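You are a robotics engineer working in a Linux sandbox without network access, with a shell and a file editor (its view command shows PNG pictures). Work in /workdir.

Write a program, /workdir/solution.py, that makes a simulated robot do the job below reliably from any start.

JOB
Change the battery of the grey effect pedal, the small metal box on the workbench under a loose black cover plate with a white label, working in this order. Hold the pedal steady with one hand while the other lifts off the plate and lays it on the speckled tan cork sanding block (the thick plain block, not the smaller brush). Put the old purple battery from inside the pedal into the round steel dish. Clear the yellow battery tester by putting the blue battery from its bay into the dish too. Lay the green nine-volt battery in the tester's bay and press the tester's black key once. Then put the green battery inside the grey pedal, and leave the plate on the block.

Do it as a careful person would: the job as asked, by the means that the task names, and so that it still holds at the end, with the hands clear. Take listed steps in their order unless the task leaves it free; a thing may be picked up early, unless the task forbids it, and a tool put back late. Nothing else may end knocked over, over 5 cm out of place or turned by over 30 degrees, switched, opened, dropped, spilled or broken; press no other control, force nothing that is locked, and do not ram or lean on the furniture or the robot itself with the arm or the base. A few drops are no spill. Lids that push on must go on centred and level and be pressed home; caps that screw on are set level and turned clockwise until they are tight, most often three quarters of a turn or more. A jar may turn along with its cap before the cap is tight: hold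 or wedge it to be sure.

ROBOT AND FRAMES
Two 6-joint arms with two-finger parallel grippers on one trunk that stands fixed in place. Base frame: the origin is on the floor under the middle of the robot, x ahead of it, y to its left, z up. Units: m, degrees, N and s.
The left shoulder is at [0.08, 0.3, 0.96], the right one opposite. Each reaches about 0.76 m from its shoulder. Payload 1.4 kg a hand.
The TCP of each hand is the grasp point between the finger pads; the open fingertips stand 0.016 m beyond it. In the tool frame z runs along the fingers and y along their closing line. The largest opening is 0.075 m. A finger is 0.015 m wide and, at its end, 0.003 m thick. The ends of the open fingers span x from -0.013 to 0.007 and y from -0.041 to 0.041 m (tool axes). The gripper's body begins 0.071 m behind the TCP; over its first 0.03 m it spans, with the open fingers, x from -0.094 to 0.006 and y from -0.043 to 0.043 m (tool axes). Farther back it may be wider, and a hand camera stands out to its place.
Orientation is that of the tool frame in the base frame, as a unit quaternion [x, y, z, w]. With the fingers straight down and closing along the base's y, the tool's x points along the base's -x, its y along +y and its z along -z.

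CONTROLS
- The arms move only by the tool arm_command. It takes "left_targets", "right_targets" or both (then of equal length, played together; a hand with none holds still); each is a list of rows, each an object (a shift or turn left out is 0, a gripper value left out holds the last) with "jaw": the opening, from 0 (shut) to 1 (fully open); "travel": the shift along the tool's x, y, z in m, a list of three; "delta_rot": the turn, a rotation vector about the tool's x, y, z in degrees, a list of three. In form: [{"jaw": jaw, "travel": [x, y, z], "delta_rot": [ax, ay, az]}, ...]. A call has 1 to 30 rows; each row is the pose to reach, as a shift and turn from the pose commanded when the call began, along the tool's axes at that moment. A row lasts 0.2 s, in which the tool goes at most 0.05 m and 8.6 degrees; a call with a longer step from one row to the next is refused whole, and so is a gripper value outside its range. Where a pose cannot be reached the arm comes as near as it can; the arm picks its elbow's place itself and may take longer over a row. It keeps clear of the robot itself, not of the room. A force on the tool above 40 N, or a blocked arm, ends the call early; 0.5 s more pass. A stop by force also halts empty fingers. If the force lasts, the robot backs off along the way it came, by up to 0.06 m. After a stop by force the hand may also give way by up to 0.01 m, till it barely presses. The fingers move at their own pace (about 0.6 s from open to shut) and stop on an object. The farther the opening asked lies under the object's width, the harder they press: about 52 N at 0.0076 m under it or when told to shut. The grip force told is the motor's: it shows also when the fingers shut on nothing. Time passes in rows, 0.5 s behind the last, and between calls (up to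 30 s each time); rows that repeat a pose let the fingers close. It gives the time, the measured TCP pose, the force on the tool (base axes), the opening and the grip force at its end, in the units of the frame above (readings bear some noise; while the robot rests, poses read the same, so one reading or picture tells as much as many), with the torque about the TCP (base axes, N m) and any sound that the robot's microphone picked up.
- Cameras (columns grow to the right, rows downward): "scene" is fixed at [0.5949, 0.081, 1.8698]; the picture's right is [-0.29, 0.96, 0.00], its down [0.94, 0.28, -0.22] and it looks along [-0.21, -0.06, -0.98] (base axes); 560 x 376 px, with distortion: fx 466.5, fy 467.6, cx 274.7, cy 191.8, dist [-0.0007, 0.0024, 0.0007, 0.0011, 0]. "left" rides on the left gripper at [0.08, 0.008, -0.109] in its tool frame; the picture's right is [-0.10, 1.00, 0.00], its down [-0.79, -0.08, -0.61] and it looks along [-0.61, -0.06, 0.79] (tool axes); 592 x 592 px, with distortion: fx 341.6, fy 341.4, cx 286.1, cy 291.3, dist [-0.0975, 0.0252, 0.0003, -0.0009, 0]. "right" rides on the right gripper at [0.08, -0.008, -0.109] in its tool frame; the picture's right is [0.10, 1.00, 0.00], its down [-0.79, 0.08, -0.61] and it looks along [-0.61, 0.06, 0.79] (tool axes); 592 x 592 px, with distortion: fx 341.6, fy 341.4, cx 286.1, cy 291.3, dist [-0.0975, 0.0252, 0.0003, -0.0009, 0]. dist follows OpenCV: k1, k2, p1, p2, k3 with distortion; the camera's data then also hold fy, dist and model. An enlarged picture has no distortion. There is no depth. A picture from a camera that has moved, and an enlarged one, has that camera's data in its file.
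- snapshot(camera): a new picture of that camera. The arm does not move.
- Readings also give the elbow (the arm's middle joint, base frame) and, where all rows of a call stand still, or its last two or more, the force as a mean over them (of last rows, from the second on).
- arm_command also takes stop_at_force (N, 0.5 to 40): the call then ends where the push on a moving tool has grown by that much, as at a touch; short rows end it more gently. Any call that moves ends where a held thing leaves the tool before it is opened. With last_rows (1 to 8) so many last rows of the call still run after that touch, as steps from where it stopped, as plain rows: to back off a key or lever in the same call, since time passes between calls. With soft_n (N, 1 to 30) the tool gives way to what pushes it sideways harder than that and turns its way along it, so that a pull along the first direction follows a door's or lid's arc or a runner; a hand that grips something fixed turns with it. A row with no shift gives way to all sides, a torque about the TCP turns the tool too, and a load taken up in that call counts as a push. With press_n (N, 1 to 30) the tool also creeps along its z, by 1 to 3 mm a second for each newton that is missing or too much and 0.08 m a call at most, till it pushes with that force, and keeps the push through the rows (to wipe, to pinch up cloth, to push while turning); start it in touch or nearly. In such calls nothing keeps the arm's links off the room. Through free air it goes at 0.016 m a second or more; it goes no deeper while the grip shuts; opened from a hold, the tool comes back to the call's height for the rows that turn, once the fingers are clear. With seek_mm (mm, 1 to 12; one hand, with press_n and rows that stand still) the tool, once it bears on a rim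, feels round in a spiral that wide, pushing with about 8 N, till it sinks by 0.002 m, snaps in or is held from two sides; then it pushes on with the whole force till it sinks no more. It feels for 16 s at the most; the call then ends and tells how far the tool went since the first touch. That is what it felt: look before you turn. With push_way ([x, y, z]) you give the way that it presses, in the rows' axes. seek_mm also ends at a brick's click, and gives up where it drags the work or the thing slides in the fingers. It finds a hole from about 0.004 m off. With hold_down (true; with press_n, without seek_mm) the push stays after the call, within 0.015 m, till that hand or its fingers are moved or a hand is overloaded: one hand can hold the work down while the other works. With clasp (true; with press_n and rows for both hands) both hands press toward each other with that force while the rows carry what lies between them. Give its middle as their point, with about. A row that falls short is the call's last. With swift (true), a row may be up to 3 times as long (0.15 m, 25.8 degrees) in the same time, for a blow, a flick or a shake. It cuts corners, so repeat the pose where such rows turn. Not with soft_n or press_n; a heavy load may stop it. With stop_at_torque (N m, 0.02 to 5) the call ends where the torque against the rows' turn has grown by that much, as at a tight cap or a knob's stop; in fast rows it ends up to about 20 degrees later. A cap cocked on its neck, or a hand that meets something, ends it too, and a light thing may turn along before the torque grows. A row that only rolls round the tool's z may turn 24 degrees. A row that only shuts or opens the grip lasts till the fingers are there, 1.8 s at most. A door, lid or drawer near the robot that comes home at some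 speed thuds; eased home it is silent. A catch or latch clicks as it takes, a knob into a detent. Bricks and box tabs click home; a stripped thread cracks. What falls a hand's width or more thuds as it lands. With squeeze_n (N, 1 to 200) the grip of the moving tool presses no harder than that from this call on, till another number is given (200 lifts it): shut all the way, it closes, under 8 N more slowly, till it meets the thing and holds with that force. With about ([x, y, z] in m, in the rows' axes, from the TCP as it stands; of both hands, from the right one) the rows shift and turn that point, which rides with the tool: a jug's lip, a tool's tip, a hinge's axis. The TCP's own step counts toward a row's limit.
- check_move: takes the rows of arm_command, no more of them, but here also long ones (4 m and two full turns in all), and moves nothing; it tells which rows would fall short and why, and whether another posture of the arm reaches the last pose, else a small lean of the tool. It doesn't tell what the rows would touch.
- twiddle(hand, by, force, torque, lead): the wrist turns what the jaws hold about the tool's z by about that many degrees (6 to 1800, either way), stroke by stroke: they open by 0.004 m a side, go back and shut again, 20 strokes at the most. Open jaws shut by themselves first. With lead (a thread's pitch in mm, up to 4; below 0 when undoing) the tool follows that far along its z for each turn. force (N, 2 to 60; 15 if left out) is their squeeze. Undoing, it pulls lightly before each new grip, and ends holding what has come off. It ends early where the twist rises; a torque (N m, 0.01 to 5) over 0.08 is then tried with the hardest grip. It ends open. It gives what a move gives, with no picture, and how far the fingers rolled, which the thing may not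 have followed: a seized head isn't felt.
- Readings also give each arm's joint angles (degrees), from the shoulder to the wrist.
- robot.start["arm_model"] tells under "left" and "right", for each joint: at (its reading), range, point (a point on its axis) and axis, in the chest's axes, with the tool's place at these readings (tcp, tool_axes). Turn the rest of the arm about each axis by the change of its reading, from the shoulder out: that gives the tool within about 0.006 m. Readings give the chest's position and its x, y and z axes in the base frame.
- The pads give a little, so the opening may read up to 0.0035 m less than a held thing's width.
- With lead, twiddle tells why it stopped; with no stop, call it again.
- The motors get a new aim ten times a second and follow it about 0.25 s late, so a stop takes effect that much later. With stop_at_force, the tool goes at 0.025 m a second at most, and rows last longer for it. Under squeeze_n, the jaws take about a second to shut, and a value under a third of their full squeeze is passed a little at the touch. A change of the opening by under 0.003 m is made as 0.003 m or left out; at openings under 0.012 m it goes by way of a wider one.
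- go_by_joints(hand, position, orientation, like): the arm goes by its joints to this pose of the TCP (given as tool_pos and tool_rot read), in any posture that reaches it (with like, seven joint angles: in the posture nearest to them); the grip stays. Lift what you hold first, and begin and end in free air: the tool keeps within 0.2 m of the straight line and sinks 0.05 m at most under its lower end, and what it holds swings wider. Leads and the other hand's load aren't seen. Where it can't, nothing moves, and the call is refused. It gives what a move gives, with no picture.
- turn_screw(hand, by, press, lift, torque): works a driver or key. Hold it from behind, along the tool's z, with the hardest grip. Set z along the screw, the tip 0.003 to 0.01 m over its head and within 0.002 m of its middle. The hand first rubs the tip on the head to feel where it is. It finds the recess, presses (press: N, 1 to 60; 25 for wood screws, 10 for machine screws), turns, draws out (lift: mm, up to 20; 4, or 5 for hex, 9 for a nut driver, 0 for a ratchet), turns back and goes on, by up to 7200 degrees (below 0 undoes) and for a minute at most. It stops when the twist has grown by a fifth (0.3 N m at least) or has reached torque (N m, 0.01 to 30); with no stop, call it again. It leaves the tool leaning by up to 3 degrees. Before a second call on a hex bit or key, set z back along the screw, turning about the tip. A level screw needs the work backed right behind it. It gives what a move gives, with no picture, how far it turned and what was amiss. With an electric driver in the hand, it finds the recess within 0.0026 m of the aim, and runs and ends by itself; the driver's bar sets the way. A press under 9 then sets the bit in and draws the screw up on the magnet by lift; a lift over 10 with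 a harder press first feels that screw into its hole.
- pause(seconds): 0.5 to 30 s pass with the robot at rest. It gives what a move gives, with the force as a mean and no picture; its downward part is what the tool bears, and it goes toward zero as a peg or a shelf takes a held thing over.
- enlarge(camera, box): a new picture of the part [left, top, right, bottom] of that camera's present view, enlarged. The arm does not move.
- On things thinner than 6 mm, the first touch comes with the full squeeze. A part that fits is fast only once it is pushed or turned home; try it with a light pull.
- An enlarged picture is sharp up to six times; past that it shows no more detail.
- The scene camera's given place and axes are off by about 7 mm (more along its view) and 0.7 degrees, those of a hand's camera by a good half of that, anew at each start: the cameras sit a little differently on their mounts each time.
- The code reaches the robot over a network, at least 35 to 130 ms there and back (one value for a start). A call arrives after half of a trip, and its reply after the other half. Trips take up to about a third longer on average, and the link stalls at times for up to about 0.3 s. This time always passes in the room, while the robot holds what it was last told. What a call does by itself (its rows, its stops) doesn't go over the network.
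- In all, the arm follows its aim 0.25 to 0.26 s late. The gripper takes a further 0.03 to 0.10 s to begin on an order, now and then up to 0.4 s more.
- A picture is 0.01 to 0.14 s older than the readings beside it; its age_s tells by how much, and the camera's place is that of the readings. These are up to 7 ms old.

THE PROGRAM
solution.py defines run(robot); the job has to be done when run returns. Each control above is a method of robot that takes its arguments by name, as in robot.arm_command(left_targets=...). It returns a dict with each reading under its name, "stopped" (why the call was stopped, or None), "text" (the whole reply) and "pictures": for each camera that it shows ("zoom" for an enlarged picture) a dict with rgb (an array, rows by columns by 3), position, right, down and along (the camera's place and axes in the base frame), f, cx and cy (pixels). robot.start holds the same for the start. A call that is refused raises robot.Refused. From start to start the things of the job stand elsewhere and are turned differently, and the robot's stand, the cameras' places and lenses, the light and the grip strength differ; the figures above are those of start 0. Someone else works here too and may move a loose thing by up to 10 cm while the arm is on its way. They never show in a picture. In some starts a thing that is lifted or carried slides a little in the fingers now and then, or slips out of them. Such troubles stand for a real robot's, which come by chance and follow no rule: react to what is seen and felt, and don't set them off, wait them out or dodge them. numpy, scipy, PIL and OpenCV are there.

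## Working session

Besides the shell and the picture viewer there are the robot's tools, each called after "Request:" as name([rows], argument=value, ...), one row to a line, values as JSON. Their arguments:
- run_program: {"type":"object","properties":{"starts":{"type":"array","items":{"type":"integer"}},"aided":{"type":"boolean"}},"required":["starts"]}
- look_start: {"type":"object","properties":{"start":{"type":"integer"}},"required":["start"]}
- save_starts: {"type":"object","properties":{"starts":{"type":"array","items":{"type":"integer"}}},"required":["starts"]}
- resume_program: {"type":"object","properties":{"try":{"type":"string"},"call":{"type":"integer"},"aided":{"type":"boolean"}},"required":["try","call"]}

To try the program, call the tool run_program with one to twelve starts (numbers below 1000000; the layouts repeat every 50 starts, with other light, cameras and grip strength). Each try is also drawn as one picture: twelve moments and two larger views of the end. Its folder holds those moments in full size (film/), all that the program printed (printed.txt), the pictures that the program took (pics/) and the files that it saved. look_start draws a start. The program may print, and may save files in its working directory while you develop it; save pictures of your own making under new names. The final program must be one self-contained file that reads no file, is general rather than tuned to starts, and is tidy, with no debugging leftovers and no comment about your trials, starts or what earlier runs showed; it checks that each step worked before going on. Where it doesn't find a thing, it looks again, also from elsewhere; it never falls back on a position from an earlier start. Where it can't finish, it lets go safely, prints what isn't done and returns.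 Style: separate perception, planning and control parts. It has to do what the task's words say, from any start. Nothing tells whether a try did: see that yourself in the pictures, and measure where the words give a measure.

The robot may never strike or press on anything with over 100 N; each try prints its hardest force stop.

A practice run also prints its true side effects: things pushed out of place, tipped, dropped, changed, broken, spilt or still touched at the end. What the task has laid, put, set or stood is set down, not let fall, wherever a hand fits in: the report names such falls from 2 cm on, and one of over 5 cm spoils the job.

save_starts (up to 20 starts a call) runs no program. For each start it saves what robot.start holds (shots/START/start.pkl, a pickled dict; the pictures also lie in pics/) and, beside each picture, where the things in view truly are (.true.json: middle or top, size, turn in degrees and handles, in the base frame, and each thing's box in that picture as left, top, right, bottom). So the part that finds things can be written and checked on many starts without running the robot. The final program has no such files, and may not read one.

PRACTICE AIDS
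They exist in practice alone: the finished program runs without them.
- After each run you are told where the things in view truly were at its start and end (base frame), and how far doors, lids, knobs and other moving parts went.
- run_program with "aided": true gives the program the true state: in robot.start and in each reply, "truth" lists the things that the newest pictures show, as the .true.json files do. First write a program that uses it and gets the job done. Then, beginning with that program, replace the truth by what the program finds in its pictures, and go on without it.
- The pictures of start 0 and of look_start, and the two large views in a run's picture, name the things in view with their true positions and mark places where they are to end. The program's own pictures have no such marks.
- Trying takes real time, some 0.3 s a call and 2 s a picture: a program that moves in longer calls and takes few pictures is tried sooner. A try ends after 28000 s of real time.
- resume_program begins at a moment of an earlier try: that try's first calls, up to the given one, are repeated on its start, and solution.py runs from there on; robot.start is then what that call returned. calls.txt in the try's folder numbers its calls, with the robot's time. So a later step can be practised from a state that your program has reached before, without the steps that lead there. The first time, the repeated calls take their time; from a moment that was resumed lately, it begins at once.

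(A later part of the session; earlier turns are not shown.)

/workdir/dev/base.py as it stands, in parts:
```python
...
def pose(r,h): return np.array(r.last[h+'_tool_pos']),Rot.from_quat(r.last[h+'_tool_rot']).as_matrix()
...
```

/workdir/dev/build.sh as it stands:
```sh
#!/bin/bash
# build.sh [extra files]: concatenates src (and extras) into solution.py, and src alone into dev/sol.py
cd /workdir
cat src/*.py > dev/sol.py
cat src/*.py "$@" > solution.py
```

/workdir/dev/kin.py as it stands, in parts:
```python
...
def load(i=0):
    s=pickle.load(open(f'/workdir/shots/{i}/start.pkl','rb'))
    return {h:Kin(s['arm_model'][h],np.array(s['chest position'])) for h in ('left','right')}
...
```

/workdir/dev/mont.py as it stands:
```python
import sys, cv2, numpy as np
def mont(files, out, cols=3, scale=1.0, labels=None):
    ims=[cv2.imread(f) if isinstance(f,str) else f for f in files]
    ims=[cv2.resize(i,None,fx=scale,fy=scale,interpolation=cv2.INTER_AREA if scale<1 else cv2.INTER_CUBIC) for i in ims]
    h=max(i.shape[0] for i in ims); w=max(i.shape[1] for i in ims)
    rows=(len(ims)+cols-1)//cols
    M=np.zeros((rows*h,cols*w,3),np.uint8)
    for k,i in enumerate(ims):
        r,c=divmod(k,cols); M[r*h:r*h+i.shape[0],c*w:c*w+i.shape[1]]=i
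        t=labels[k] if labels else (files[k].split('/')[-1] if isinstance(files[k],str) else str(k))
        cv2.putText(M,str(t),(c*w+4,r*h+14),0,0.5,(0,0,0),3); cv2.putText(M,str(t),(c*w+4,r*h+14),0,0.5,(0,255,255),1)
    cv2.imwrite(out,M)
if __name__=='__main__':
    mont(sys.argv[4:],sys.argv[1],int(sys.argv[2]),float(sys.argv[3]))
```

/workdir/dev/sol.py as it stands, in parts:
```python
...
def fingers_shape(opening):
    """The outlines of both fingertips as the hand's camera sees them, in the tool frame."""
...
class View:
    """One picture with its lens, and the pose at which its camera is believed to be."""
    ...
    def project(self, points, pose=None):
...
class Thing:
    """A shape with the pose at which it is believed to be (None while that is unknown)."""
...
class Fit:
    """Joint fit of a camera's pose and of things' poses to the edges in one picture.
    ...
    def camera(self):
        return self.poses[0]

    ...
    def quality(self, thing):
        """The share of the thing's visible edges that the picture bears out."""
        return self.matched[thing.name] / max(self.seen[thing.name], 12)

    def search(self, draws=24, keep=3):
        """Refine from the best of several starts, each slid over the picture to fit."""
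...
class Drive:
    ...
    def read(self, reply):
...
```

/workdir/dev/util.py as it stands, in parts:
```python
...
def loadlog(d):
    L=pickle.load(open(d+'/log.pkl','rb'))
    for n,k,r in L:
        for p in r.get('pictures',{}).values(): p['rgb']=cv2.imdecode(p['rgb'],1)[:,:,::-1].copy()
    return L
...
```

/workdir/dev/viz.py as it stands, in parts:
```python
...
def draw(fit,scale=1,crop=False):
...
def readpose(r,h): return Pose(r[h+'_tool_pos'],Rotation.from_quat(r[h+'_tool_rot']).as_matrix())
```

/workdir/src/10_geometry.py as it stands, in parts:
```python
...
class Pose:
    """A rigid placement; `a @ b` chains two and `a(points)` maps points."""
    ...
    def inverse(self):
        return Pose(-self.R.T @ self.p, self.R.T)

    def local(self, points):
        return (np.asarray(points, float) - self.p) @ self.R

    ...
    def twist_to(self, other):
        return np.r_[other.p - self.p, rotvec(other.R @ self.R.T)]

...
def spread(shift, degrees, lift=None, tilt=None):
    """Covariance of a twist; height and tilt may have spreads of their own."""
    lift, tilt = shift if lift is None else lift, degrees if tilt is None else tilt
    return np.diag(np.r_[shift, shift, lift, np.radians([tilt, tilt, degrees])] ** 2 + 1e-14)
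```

View /workdir/start0/pics/000_scene.png

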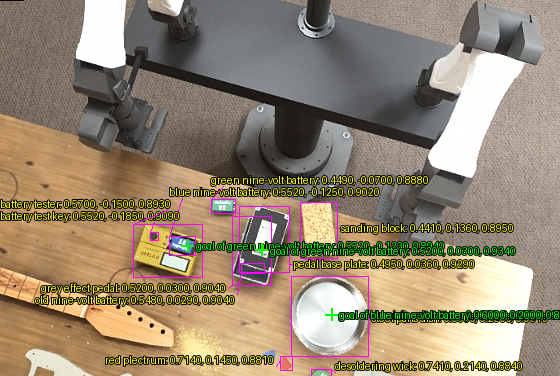

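```bash
cd /workdir; ls runs/008_start0 runs/008_start0/pics | head -70; cat runs/008_start0/printed.txt | head -40; cat dev/t4.py dev/t5.py; python3 -c "
import json
d=json.load(open('shots/0/pics/000_scene.true.json'))
print(d.keys())
for t in d['things']: print(t)
"
```

```text
runs/008_start0:
calls.txt
film
film.png
log.pkl
pics
printed.txt
solution.py

runs/008_start0/pics:
000_left.json
000_left.png
000_right.json
000_right.png
000_scene.json
000_scene.png
006_left.json
006_left.png
007_zoom.json
007_zoom.png
010_left.json
010_left.png
014_left.json
014_left.png
015_zoom.json
015_zoom.png
036_left.json
036_left.png
040_left.json
040_left.png
043_left.json
043_left.png
047_left.json
047_left.png
068_left.json
068_left.png
072_left.json
072_left.png
075_left.json
075_left.png
079_left.json
079_left.png
080_zoom.json
080_zoom.png
087_right.json
087_right.png
088_zoom.json
088_zoom.png
092_right.json
092_right.png
095_right.json
095_right.png
096_zoom.json
096_zoom.png
118_right.json
118_right.png
122_right.json
122_right.png
left [0.28 0.3  1.02] 2 [-2.   0.4 -0.3]
left [0.35 0.25 1.08] 20 [ 1.2 -0.6 -0.2]
left [0.42 0.08 1.03] 20 [ 0.5 -1.2  1.1] [-1.5  0.7 -1.5]
left [0.49 0.03 1.02] 30 [ 1.3 -0.2 -0.7] [-2.   2.  -6.2]
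left [0.45  0.036 0.98 ] 25 [ 1.9 -0.6 -0.3] [ 0.2 -0.2 -0.8]
left [0.45  0.036 0.965] 25 [0.3 0.3 0.6] [-0.9  0.7  0.3] [ 1.2 -2.1  2.3]
left [0.453 0.036 0.965] 25 [-1.2  0.1  1.4] [-0.4  1.2 -0.1] [-1.1 -1.1  0. ]
left [0.453 0.039 0.965] 25 [ 0.8 -0.2 -2. ] [-0.  -1.3 -1.2] [-0.1  0.6  1.1]
left [0.45  0.036 0.967] 25 [0.4 0.9 1.1] [ 1.2 -0.3  1.2] [ 0.2 -0.4 -1. ]
left [0.45  0.036 0.96 ] 25 [-0.5 -0.5 -1.2] [-0.7 -0.1 -1.5] [-0.   0.5  0.5]
left [0.44  0.036 0.98 ] 25 [ 0.3 -1.4 -1.2] [0.7 0.7 0.2] [-0.8 -0.7  0.5]
left [0.47 0.03 1.  ] 25 [0.2 0.1 3.5] [-0.  -0.2  0.5]
left [0.48 0.03 1.  ] 40 [-1.2 -0.4  0.7] [-0.1 -0.8  1.2]
left [0.54 0.03 1.  ] 46 [ 2.3 -0.1  0.2] [-0.   0.6 -5.3]
left [0.54  0.03  0.985] 46 [-2.1  0.5 -3.6] [-2.9  1.6 -0.1] [ 2.1 -1.7  0. ]
left [0.543 0.03  0.985] 46 [-1.2  0.5  0.8] [-1.1 -1.1  1.5] [-0.8  0.4 -7.6]
left [0.543 0.033 0.985] 46 [-0.3  0.9 -0.1] [ 0.1  0.5 -3. ] [-1.3  0.1 -0.8]
left [0.54  0.03  0.987] 46 [0.4 0.8 1.2] [ 0.2  1.  -0.1] [ 0.1  0.9 -0.2]
left [0.54 0.03 0.98] 46 [-0.2 -0.5 -1.3] [ 1.1  0.4 -0.7] [-3.2  0.7 -2.2]
left [0.53 0.03 1.  ] 46 [ 1.  -0.3 -0.9] [ 0.8 -0.6 -0.4] [-1.1 -0.1 -0.2]
left [0.54 0.03 1.  ] 35 [ 1.7 -0.9  3.4] [-1.6 -0.6 -2.3]
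left [0.44 0.05 1.  ] 30 [0.3 1.1 0.3] [-0.2  0.1  0.1]
left [0.47 0.03 0.99] 45 [ 0.2 -0.7  0.7] [-0.3 -0.2  0.9]
left [0.33 0.3  1.08] 20 [-0.3 -0.2  2.4]
right [ 0.28 -0.3   1.02] 2 [-0.7 -1.1  0. ]
right [ 0.35 -0.25  1.08] 20 [ 0.6  0.6 -1.1]
right [ 0.47 -0.12  1.02] 20 [-1.1 -1.   1.2] [-0.2  0.1  1.2]
right [ 0.56 -0.14  1.  ] 30 [-0.1  2.1  0.3] [ 1.4  1.9 -1.6]
right [ 0.55 -0.13  0.97] 24 [ 0.7 -1.5  4.1] [-0.5 -1.  -0.4]
right [ 0.55  -0.13   0.955] 24 [ 0.3  0.2 -3.7] [ 0.4 -0.3 -3.4] [-0.3  0.1  1.9]
right [ 0.553 -0.13   0.955] 24 [-1.1  0.3  2.6] [ 0.7 -0.6  1.4] [-2.8  0.1 -3.9]
right [ 0.553 -0.127  0.955] 24 [ 1.1 -0.2  1.3] [ 0.9 -0.1 -0.4] [-0.5  0.6  1.4]
right [ 0.55  -0.13   0.957] 24 [ 1.9  0.1 -3.6] [-1.5 -0.8 -1.3] [-0.2  0.9 -0.9]
right [ 0.55 -0.13  0.95] 24 [0.1 0.9 0.5] [ 0.1 -0.1  0.8] [ 0.1 -0.   0.6]
right [ 0.54 -0.13  0.97] 24 [-0.3 -0.8 -0.5] [3.2 1.3 7.4] [-2.5 -2.4  1.8]
right [ 0.55 -0.12  0.98] 39 [ 0.4  0.8 -1.4] [-1.5 -0.4 -0.2]
Traceback (most recent call last):
from viz import *
s=pickle.load(open('shots/0/start.pkl','rb'))
chest=Pose(s['chest position'],np.array(s['chest axes']).T)
K={h:Kinematics(s['arm_model'][h],chest) for h in('left','right')}
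def marg(h,p,R): return K[h].inverse(np.array(p)[None],R[None])[1][0]
def minpitch(h,p,yaw,roll=0,lo=-40,hi=75,m=3):
    ok=[t for t in range(lo,hi) if marg(h,p,lean(yaw,t,roll))>m]
    return f'{min(ok):3d}..{max(ok):3d}' if ok else '   --   '
for px,py in[(.52,.03),(.52,-.07),(.47,-.02),(.42,.03),(.42,-.07)]:
    print('pedal',px,py)
    print(' plate L',[minpitch('left',[px-.073,py+.006,z],0) for z in(.935,.97)])
    print(' hold R yaw90, roll 0,5,10',[minpitch('right',[px+.06,py,z],90,r) for z in(.935,.96) for r in(0,-5,-10)], 'yaw 80,70',[minpitch('right',[px+.06,py,.95],y) for y in(80,70)])
    print(' hold R yaw-90',[minpitch('right',[px+.06,py,z],-90,r,-60) for z in(.935,) for r in(0,10,20)])
    for h,sg in(('left',-1),('right',1)):
        print(' old',h,'long',[minpitch(h,[px+.028,py,z],0) for z in(.915,.96)],'short',[minpitch(h,[px+.028,py,z],90*sg,-sg*r) for z in(.915,.96) for r in(0,10,20)],'neg',[minpitch(h,[px+.028,py,z],-90*sg,sg*r) for z in(.915,) for r in(10,20)])
    p=lambda z:[px+.032,py-.155,z]
    print(' bay R long',[minpitch('right',p(z),0) for z in(.922,.95)],'short',[minpitch('right',p(z),90,-r) for z in(.922,.95) for r in(0,10,20)],'neg',[minpitch('right',p(z),-90,r) for z in(.922,.95) for r in(0,10)])
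from viz import *
np.set_printoptions(suppress=True,linewidth=200)
L=loadlog(sys.argv[1]); h=sys.argv[2]
s=L[0][2]; chest=Pose(s['chest position'],np.array(s['chest axes']).T); K=Kinematics(s['arm_model'][h],chest)
ik=lambda T:K.inverse(T.p[None],T.R[None])[0][0]
cmd=readpose(s,h); qc0=ik(cmd); q0=qc0
for n,k,r in L[1:]:
    if n=='arm_command' and h+'_targets' in k:
        row=k[h+'_targets'][-1]
        cmd=cmd@Pose(row.get('travel',[0,0,0]),Rotation.from_rotvec(row.get('delta_rot',[0,0,0]),degrees=True).as_matrix())
        T=readpose(r,h); qc=ik(cmd); q=ik(T); qr=np.array(r[h+'_joint angles'])[K.joints]
        _,pts,ax=K.forward(q); tau=np.cross(ax,T.p-pts)@r[h+'_contact_force']+ax@r[h+'_wrist_torque']
        print('dcmd',(qc-qc0).round(2),'lag',(qc-q).round(2),'tau',(-tau).round(1), np.abs(q-qr).max().round(2))
        qc0=qc;q0=q
dict_keys(['time_s', 'things'])
{'name': 'grey effect pedal', 'centre': [0.52, 0.03, 0.904], 'size': [0.122, 0.074, 0.048], 'yaw': 0.0, 'tilt': 0, 'foot_top_z': [0.88, 0.928], 'box': [232, 216, 271, 285]}
{'name': 'pedal base plate', 'centre': [0.495, 0.036, 0.929], 'size': [0.12, 0.072, 0.003], 'yaw': 0.0, 'tilt': 0, 'foot_top_z': [0.928, 0.931], 'box': [239, 206, 289, 272]}
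{'name': 'sanding block', 'centre': [0.441, 0.136, 0.895], 'size': [0.11, 0.062, 0.03], 'yaw': -158.0, 'tilt': 0, 'foot_top_z': [0.88, 0.91], 'box': [300, 202, 337, 258]}
{'name': 'old nine-volt battery', 'centre': [0.548, 0.029, 0.904], 'size': [0.048, 0.026, 0.017], 'yaw': -90.0, 'tilt': 0, 'foot_top_z': [0.896, 0.913], 'box': [241, 263, 264, 273]}
{'name': 'steel parts dish', 'centre': [0.6, 0.2, 0.901], 'size': [0.15, 0.146, 0.042], 'yaw': -90.0, 'tilt': 0, 'foot_top_z': [0.88, 0.922], 'box': [291, 276, 368, 356]}
{'name': 'blue nine-volt battery', 'centre': [0.552, -0.125, 0.902], 'size': [0.048, 0.026, 0.017], 'yaw': -90.0, 'tilt': 0, 'foot_top_z': [0.894, 0.911], 'box': [169, 236, 195, 255]}
{'name': 'green nine-volt battery', 'centre': [0.449, -0.07, 0.888], 'size': [0.048, 0.026, 0.017], 'yaw': 104.0, 'tilt': 0, 'foot_top_z': [0.88, 0.897], 'box': [211, 199, 235, 213]}
{'name': 'tester bay', 'top': [0.552, -0.123, 0.894], 'size': [0.056, 0.034], 'yaw': -90.0}
{'name': 'battery test key', 'centre': [0.552, -0.185, 0.909], 'handles': [[0.552, -0.185, 0.911]], 'moves': 'slides', 'axis': [0.0, 0.0, -1.0], 'now': -0.0, 'shut_open': [0.0, 0.002], 'box': [150, 232, 158, 240]}
{'name': 'battery tester', 'centre': [0.57, -0.15, 0.893], 'size': [0.12, 0.08, 0.026], 'yaw': -90.0, 'tilt': 0, 'foot_top_z': [0.88, 0.906], 'box': [133, 224, 202, 277]}
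{'name': 'grey pedal jack', 'centre': [0.496, -0.009, 0.902], 'moves': 'turns', 'axis': [0.0, -1.0, 0.0], 'pivot': [0.496, -0.007, 0.902], 'now': 0.0, 'shut_open': [0.0, 8.0]}
{'name': 'top bench drawer', 'centre': [0.585, -0.57, 0.76], 'handles': [[0.4, -0.58, 0.837]], 'moves': 'slides', 'axis': [-1.0, 0.0, 0.0], 'now': 0.0, 'shut_open': [0.0, 0.36]}
{'name': 'pot holding block', 'centre': [0.725, 0.355, 0.895], 'size': [0.09, 0.05, 0.018], 'yaw': -90.0, 'tilt': 0, 'foot_top_z': [0.886, 0.904]}
{'name': 'volume pot', 'centre': [0.725, 0.37, 0.903], 'size': [0.034, 0.025, 0.026], 'yaw': -90.0, 'tilt': 0, 'foot_top_z': [0.89, 0.916]}
{'name': 'desoldering wick', 'centre': [0.741, 0.214, 0.884], 'size': [0.075, 0.04, 0.008], 'yaw': -20.0, 'tilt': 0, 'foot_top_z': [0.88, 0.888], 'box': [311, 369, 331, 384]}
{'name': 'red plectrum', 'centre': [0.714, 0.145, 0.881], 'size': [0.022, 0.026, 0.001], 'yaw': -60.0, 'tilt': 0, 'foot_top_z': [0.88, 0.881], 'box': [280, 356, 292, 370]}
```

```bash
cd /workdir; cd runs/008_start5/pics; python3 /workdir/dev/mont.py /workdir/view/a.png 3 0.85 $(ls *_left.png *_zoom.png | sort | sed -n 2,10p)
```

```text
(no output)
```

View /workdir/view/a.png

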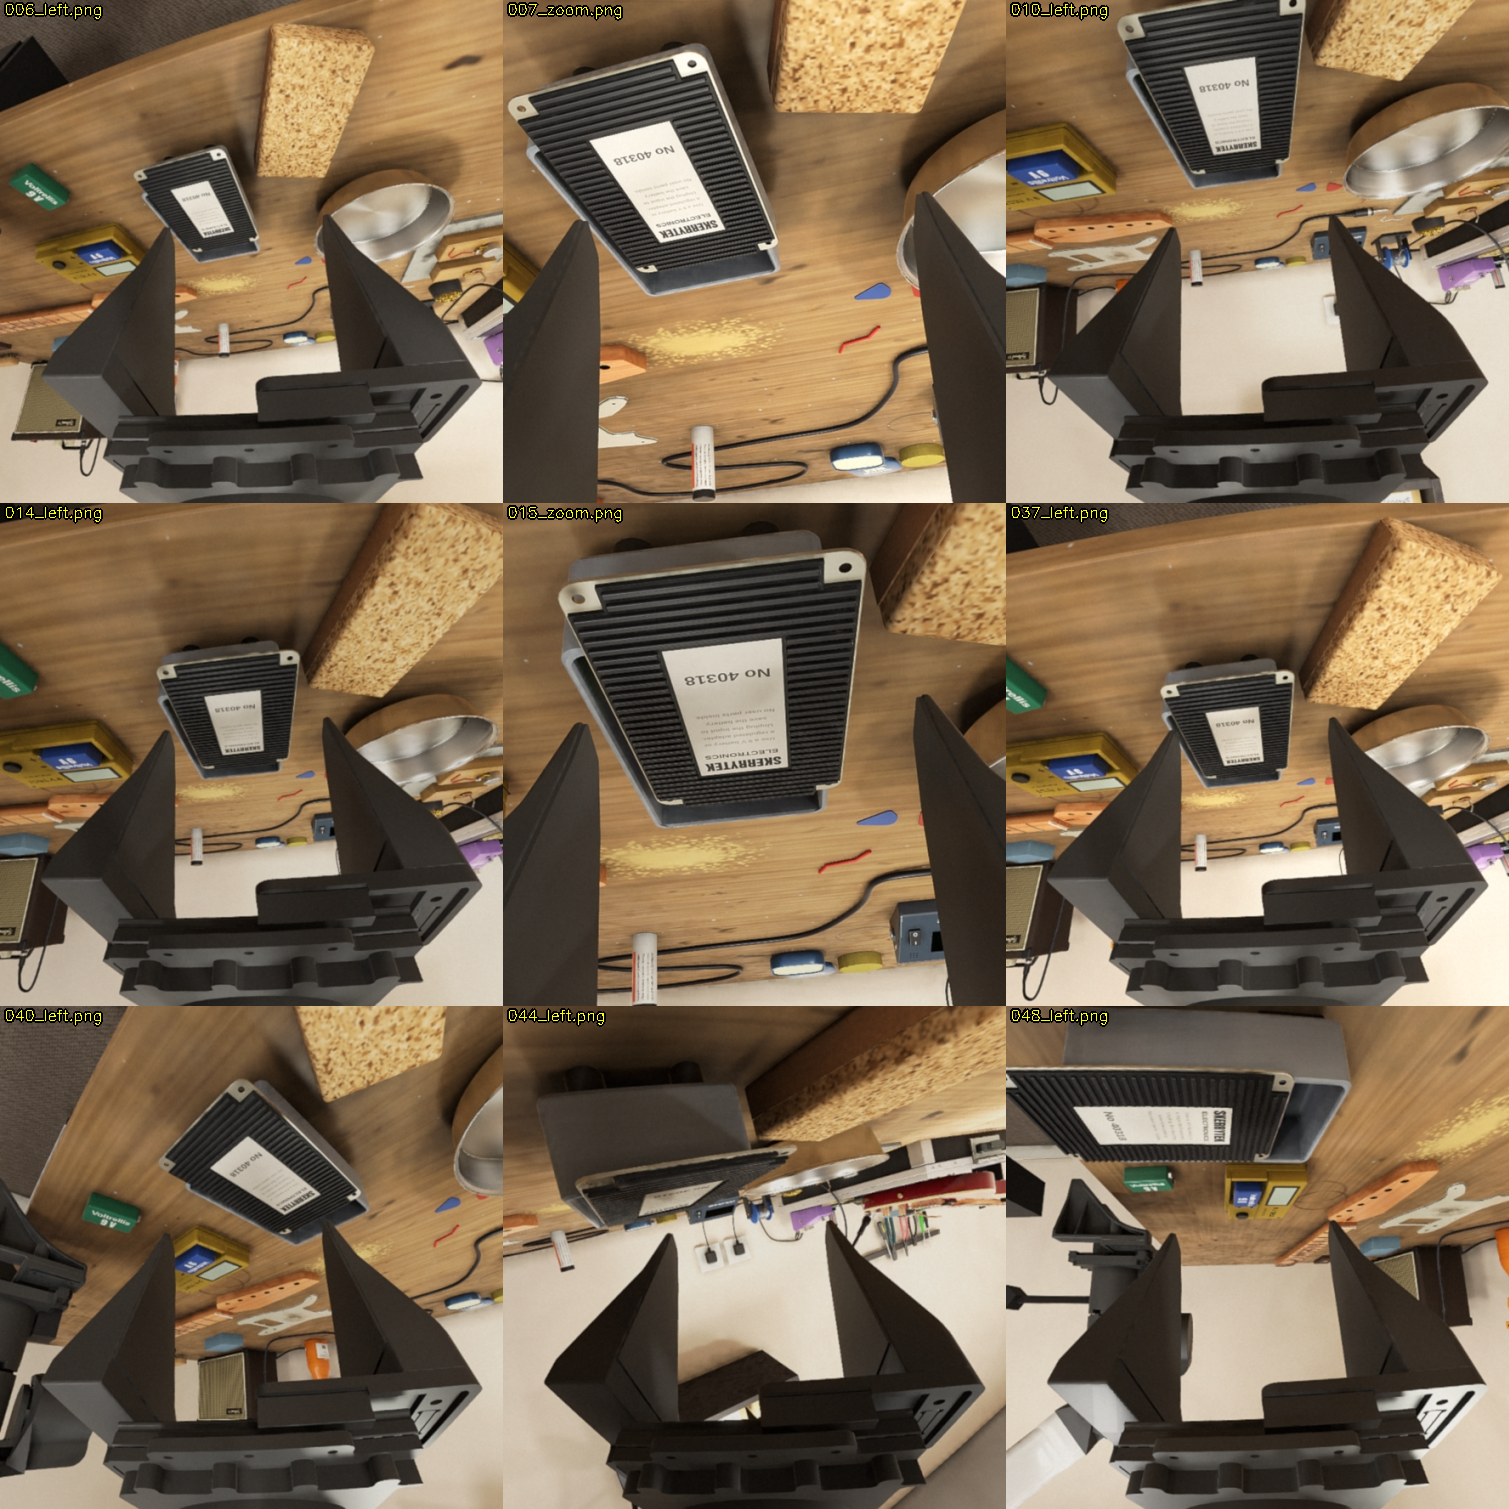

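```bash
cd /workdir; cat > dev/t6.py <<'E'
from viz import *
np.set_printoptions(suppress=True,linewidth=200,precision=2)
ims=[]
for d in ('008_start0','008_start5','008_start13'):
    L=loadlog('runs/'+d)
    for n,k,r in L:
        if n=='enlarge':
            h=k['camera']; v=View(r['pictures']['zoom']); T=readpose(r,h)
            v.pose=T.inverse()@v.pose
            F=Thing('f',fingers_shape(r[h+'_gripper_width']),Pose())
            f=Fit(v,spread(.004,.4),[(F,spread(0,0))]).search()
            print(d,h,r[h+'_gripper_width'],(v.pose.twist_to(f.camera)*np.r_[[1e3]*3,[57.3]*3]),round(f.quality(F),2), f.camera.local([0,0,0.01])*1e3)
            if len(ims)<6 and d!='008_start0':
                im=draw(f,3); px=(v.project(np.array([[0,-.04,.01],[0,.04,.01]]),f.camera)*3).astype(int)
                ims.append(np.hstack([im[max(0,p[1]-130):p[1]+330,max(0,p[0]-130):p[0]+130] for p in px]) )
mont(ims,'view/a.png',3)
E
dev/build.sh; cd /workdir; python3 dev/t6.py
```

```text
Traceback (most recent call last):
  File "/workdir/dev/t6.py", line 8, in <module>
    h=k['camera']; v=View(r['pictures']['zoom']); T=readpose(r,h)
                                                    ~~~~~~~~^^^^^
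  File "/workdir/dev/viz.py", line 35, in readpose
    def readpose(r,h): return Pose(r[h+'_tool_pos'],Rotation.from_quat(r[h+'_tool_rot']).as_matrix())
                                   ~^^^^^^^^^^^^^^^
KeyError: 'left_tool_pos'
```

View /workdir/view/a.png

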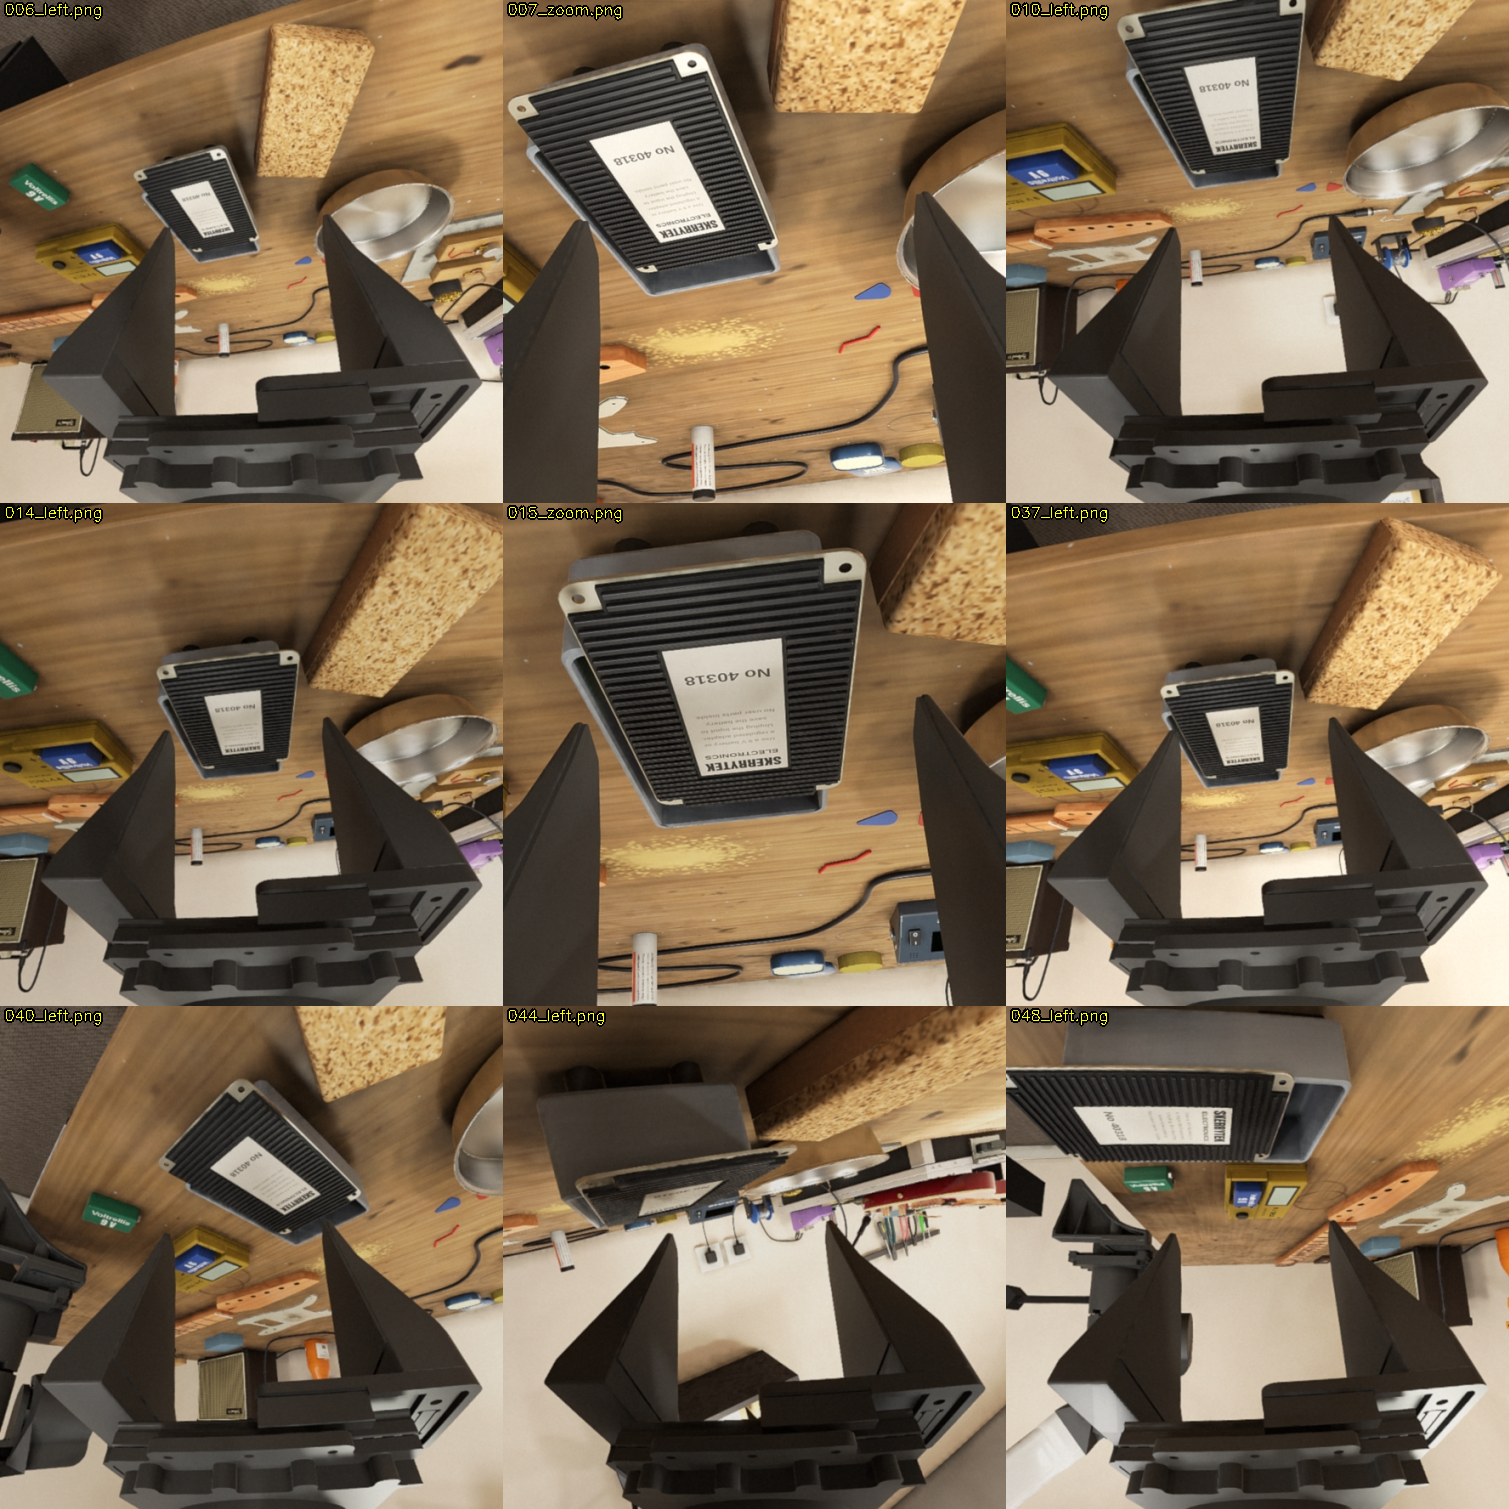

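```bash
cd /workdir; python3 - <<'E'
import re
s=open('dev/util.py').read()
s=s.replace("""    for n,k,r in L:
        for p in""","""    last={}
    for n,k,r in L:
        for kk,v in last.items(): r.setdefault(kk,v)
        last={kk:v for kk,v in r.items() if kk.startswith(('left_','right_','chest','arm_model'))}
        for p in""")
open('dev/util.py','w').write(s)
E
python3 dev/t6.py && echo ok
```

```text
008_start0 left 0.075 [ 2.64  1.67 -5.92  0.03  0.51 -0.17] 0.9 [ -0.76 -10.12 150.01]
008_start0 left 0.075 [ 2.19  1.44 -5.89 -0.05  0.56 -0.18] 0.95 [ -0.75 -10.12 150.01]
008_start0 left 0.075 [ 3.37  2.11 -5.56  0.24  0.24 -0.07] 0.49 [ -0.77  -9.98 150.01]
008_start0 right 0.075 [ 2.43 -3.79 -8.08  0.32  0.22  0.05] 0.81 [  3.92 -12.16 151.23]
008_start0 right 0.075 [ 2.06 -4.07 -8.13  0.36  0.41  0.06] 0.94 [  3.9  -12.05 151.33]
008_start5 left 0.0749 [ 0.2  -1.83  5.89  0.28  0.5  -0.02] 0.77 [  1.44  -4.72 138.87]
008_start5 left 0.0749 [ 0.28 -1.67  6.38  0.15  0.66 -0.01] 0.95 [  1.5   -4.69 138.85]
008_start5 left 0.0749 [ 0.47 -1.3   6.23  0.33  0.37  0.03] 0.53 [  1.46  -4.62 138.73]
008_start5 right 0.0749 [-7.13  4.08  4.11  0.21  0.21 -0.14] 0.84 [ -3.62 -12.03 136.66]
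008_start5 right 0.0749 [-7.19  3.61  3.98  0.06  0.37 -0.29] 0.96 [ -3.56 -12.05 136.62]
008_start5 right 0.0749 [-7.69  3.72  3.96  0.02  0.34 -0.21] 0.97 [ -3.56 -12.09 136.66]
008_start13 left 0.0751 [ 2.15  1.84 -3.43  0.06  0.34 -0.09] 0.86 [ -1.77  -8.78 148.43]
008_start13 left 0.0751 [ 1.58  1.1  -3.84 -0.17  0.51 -0.13] 0.92 [ -1.72  -8.87 148.49]
008_start13 left 0.0751 [ 2.99  2.2  -3.07  0.21  0.14 -0.17] 0.38 [ -1.78  -8.67 148.41]
008_start13 right 0.0751 [ 4.79 -1.16 -0.55  0.25  0.38  0.33] 0.78 [  2.45  -5.32 148.29]
008_start13 right 0.0751 [ 4.08 -0.38 -2.15  0.06  0.54  0.13] 0.96 [  2.47  -5.32 148.34]
008_start13 right 0.0751 [ 3.82 -1.62 -1.32  0.08  0.61  0.23] 0.88 [  2.43  -5.41 148.45]
ok
```

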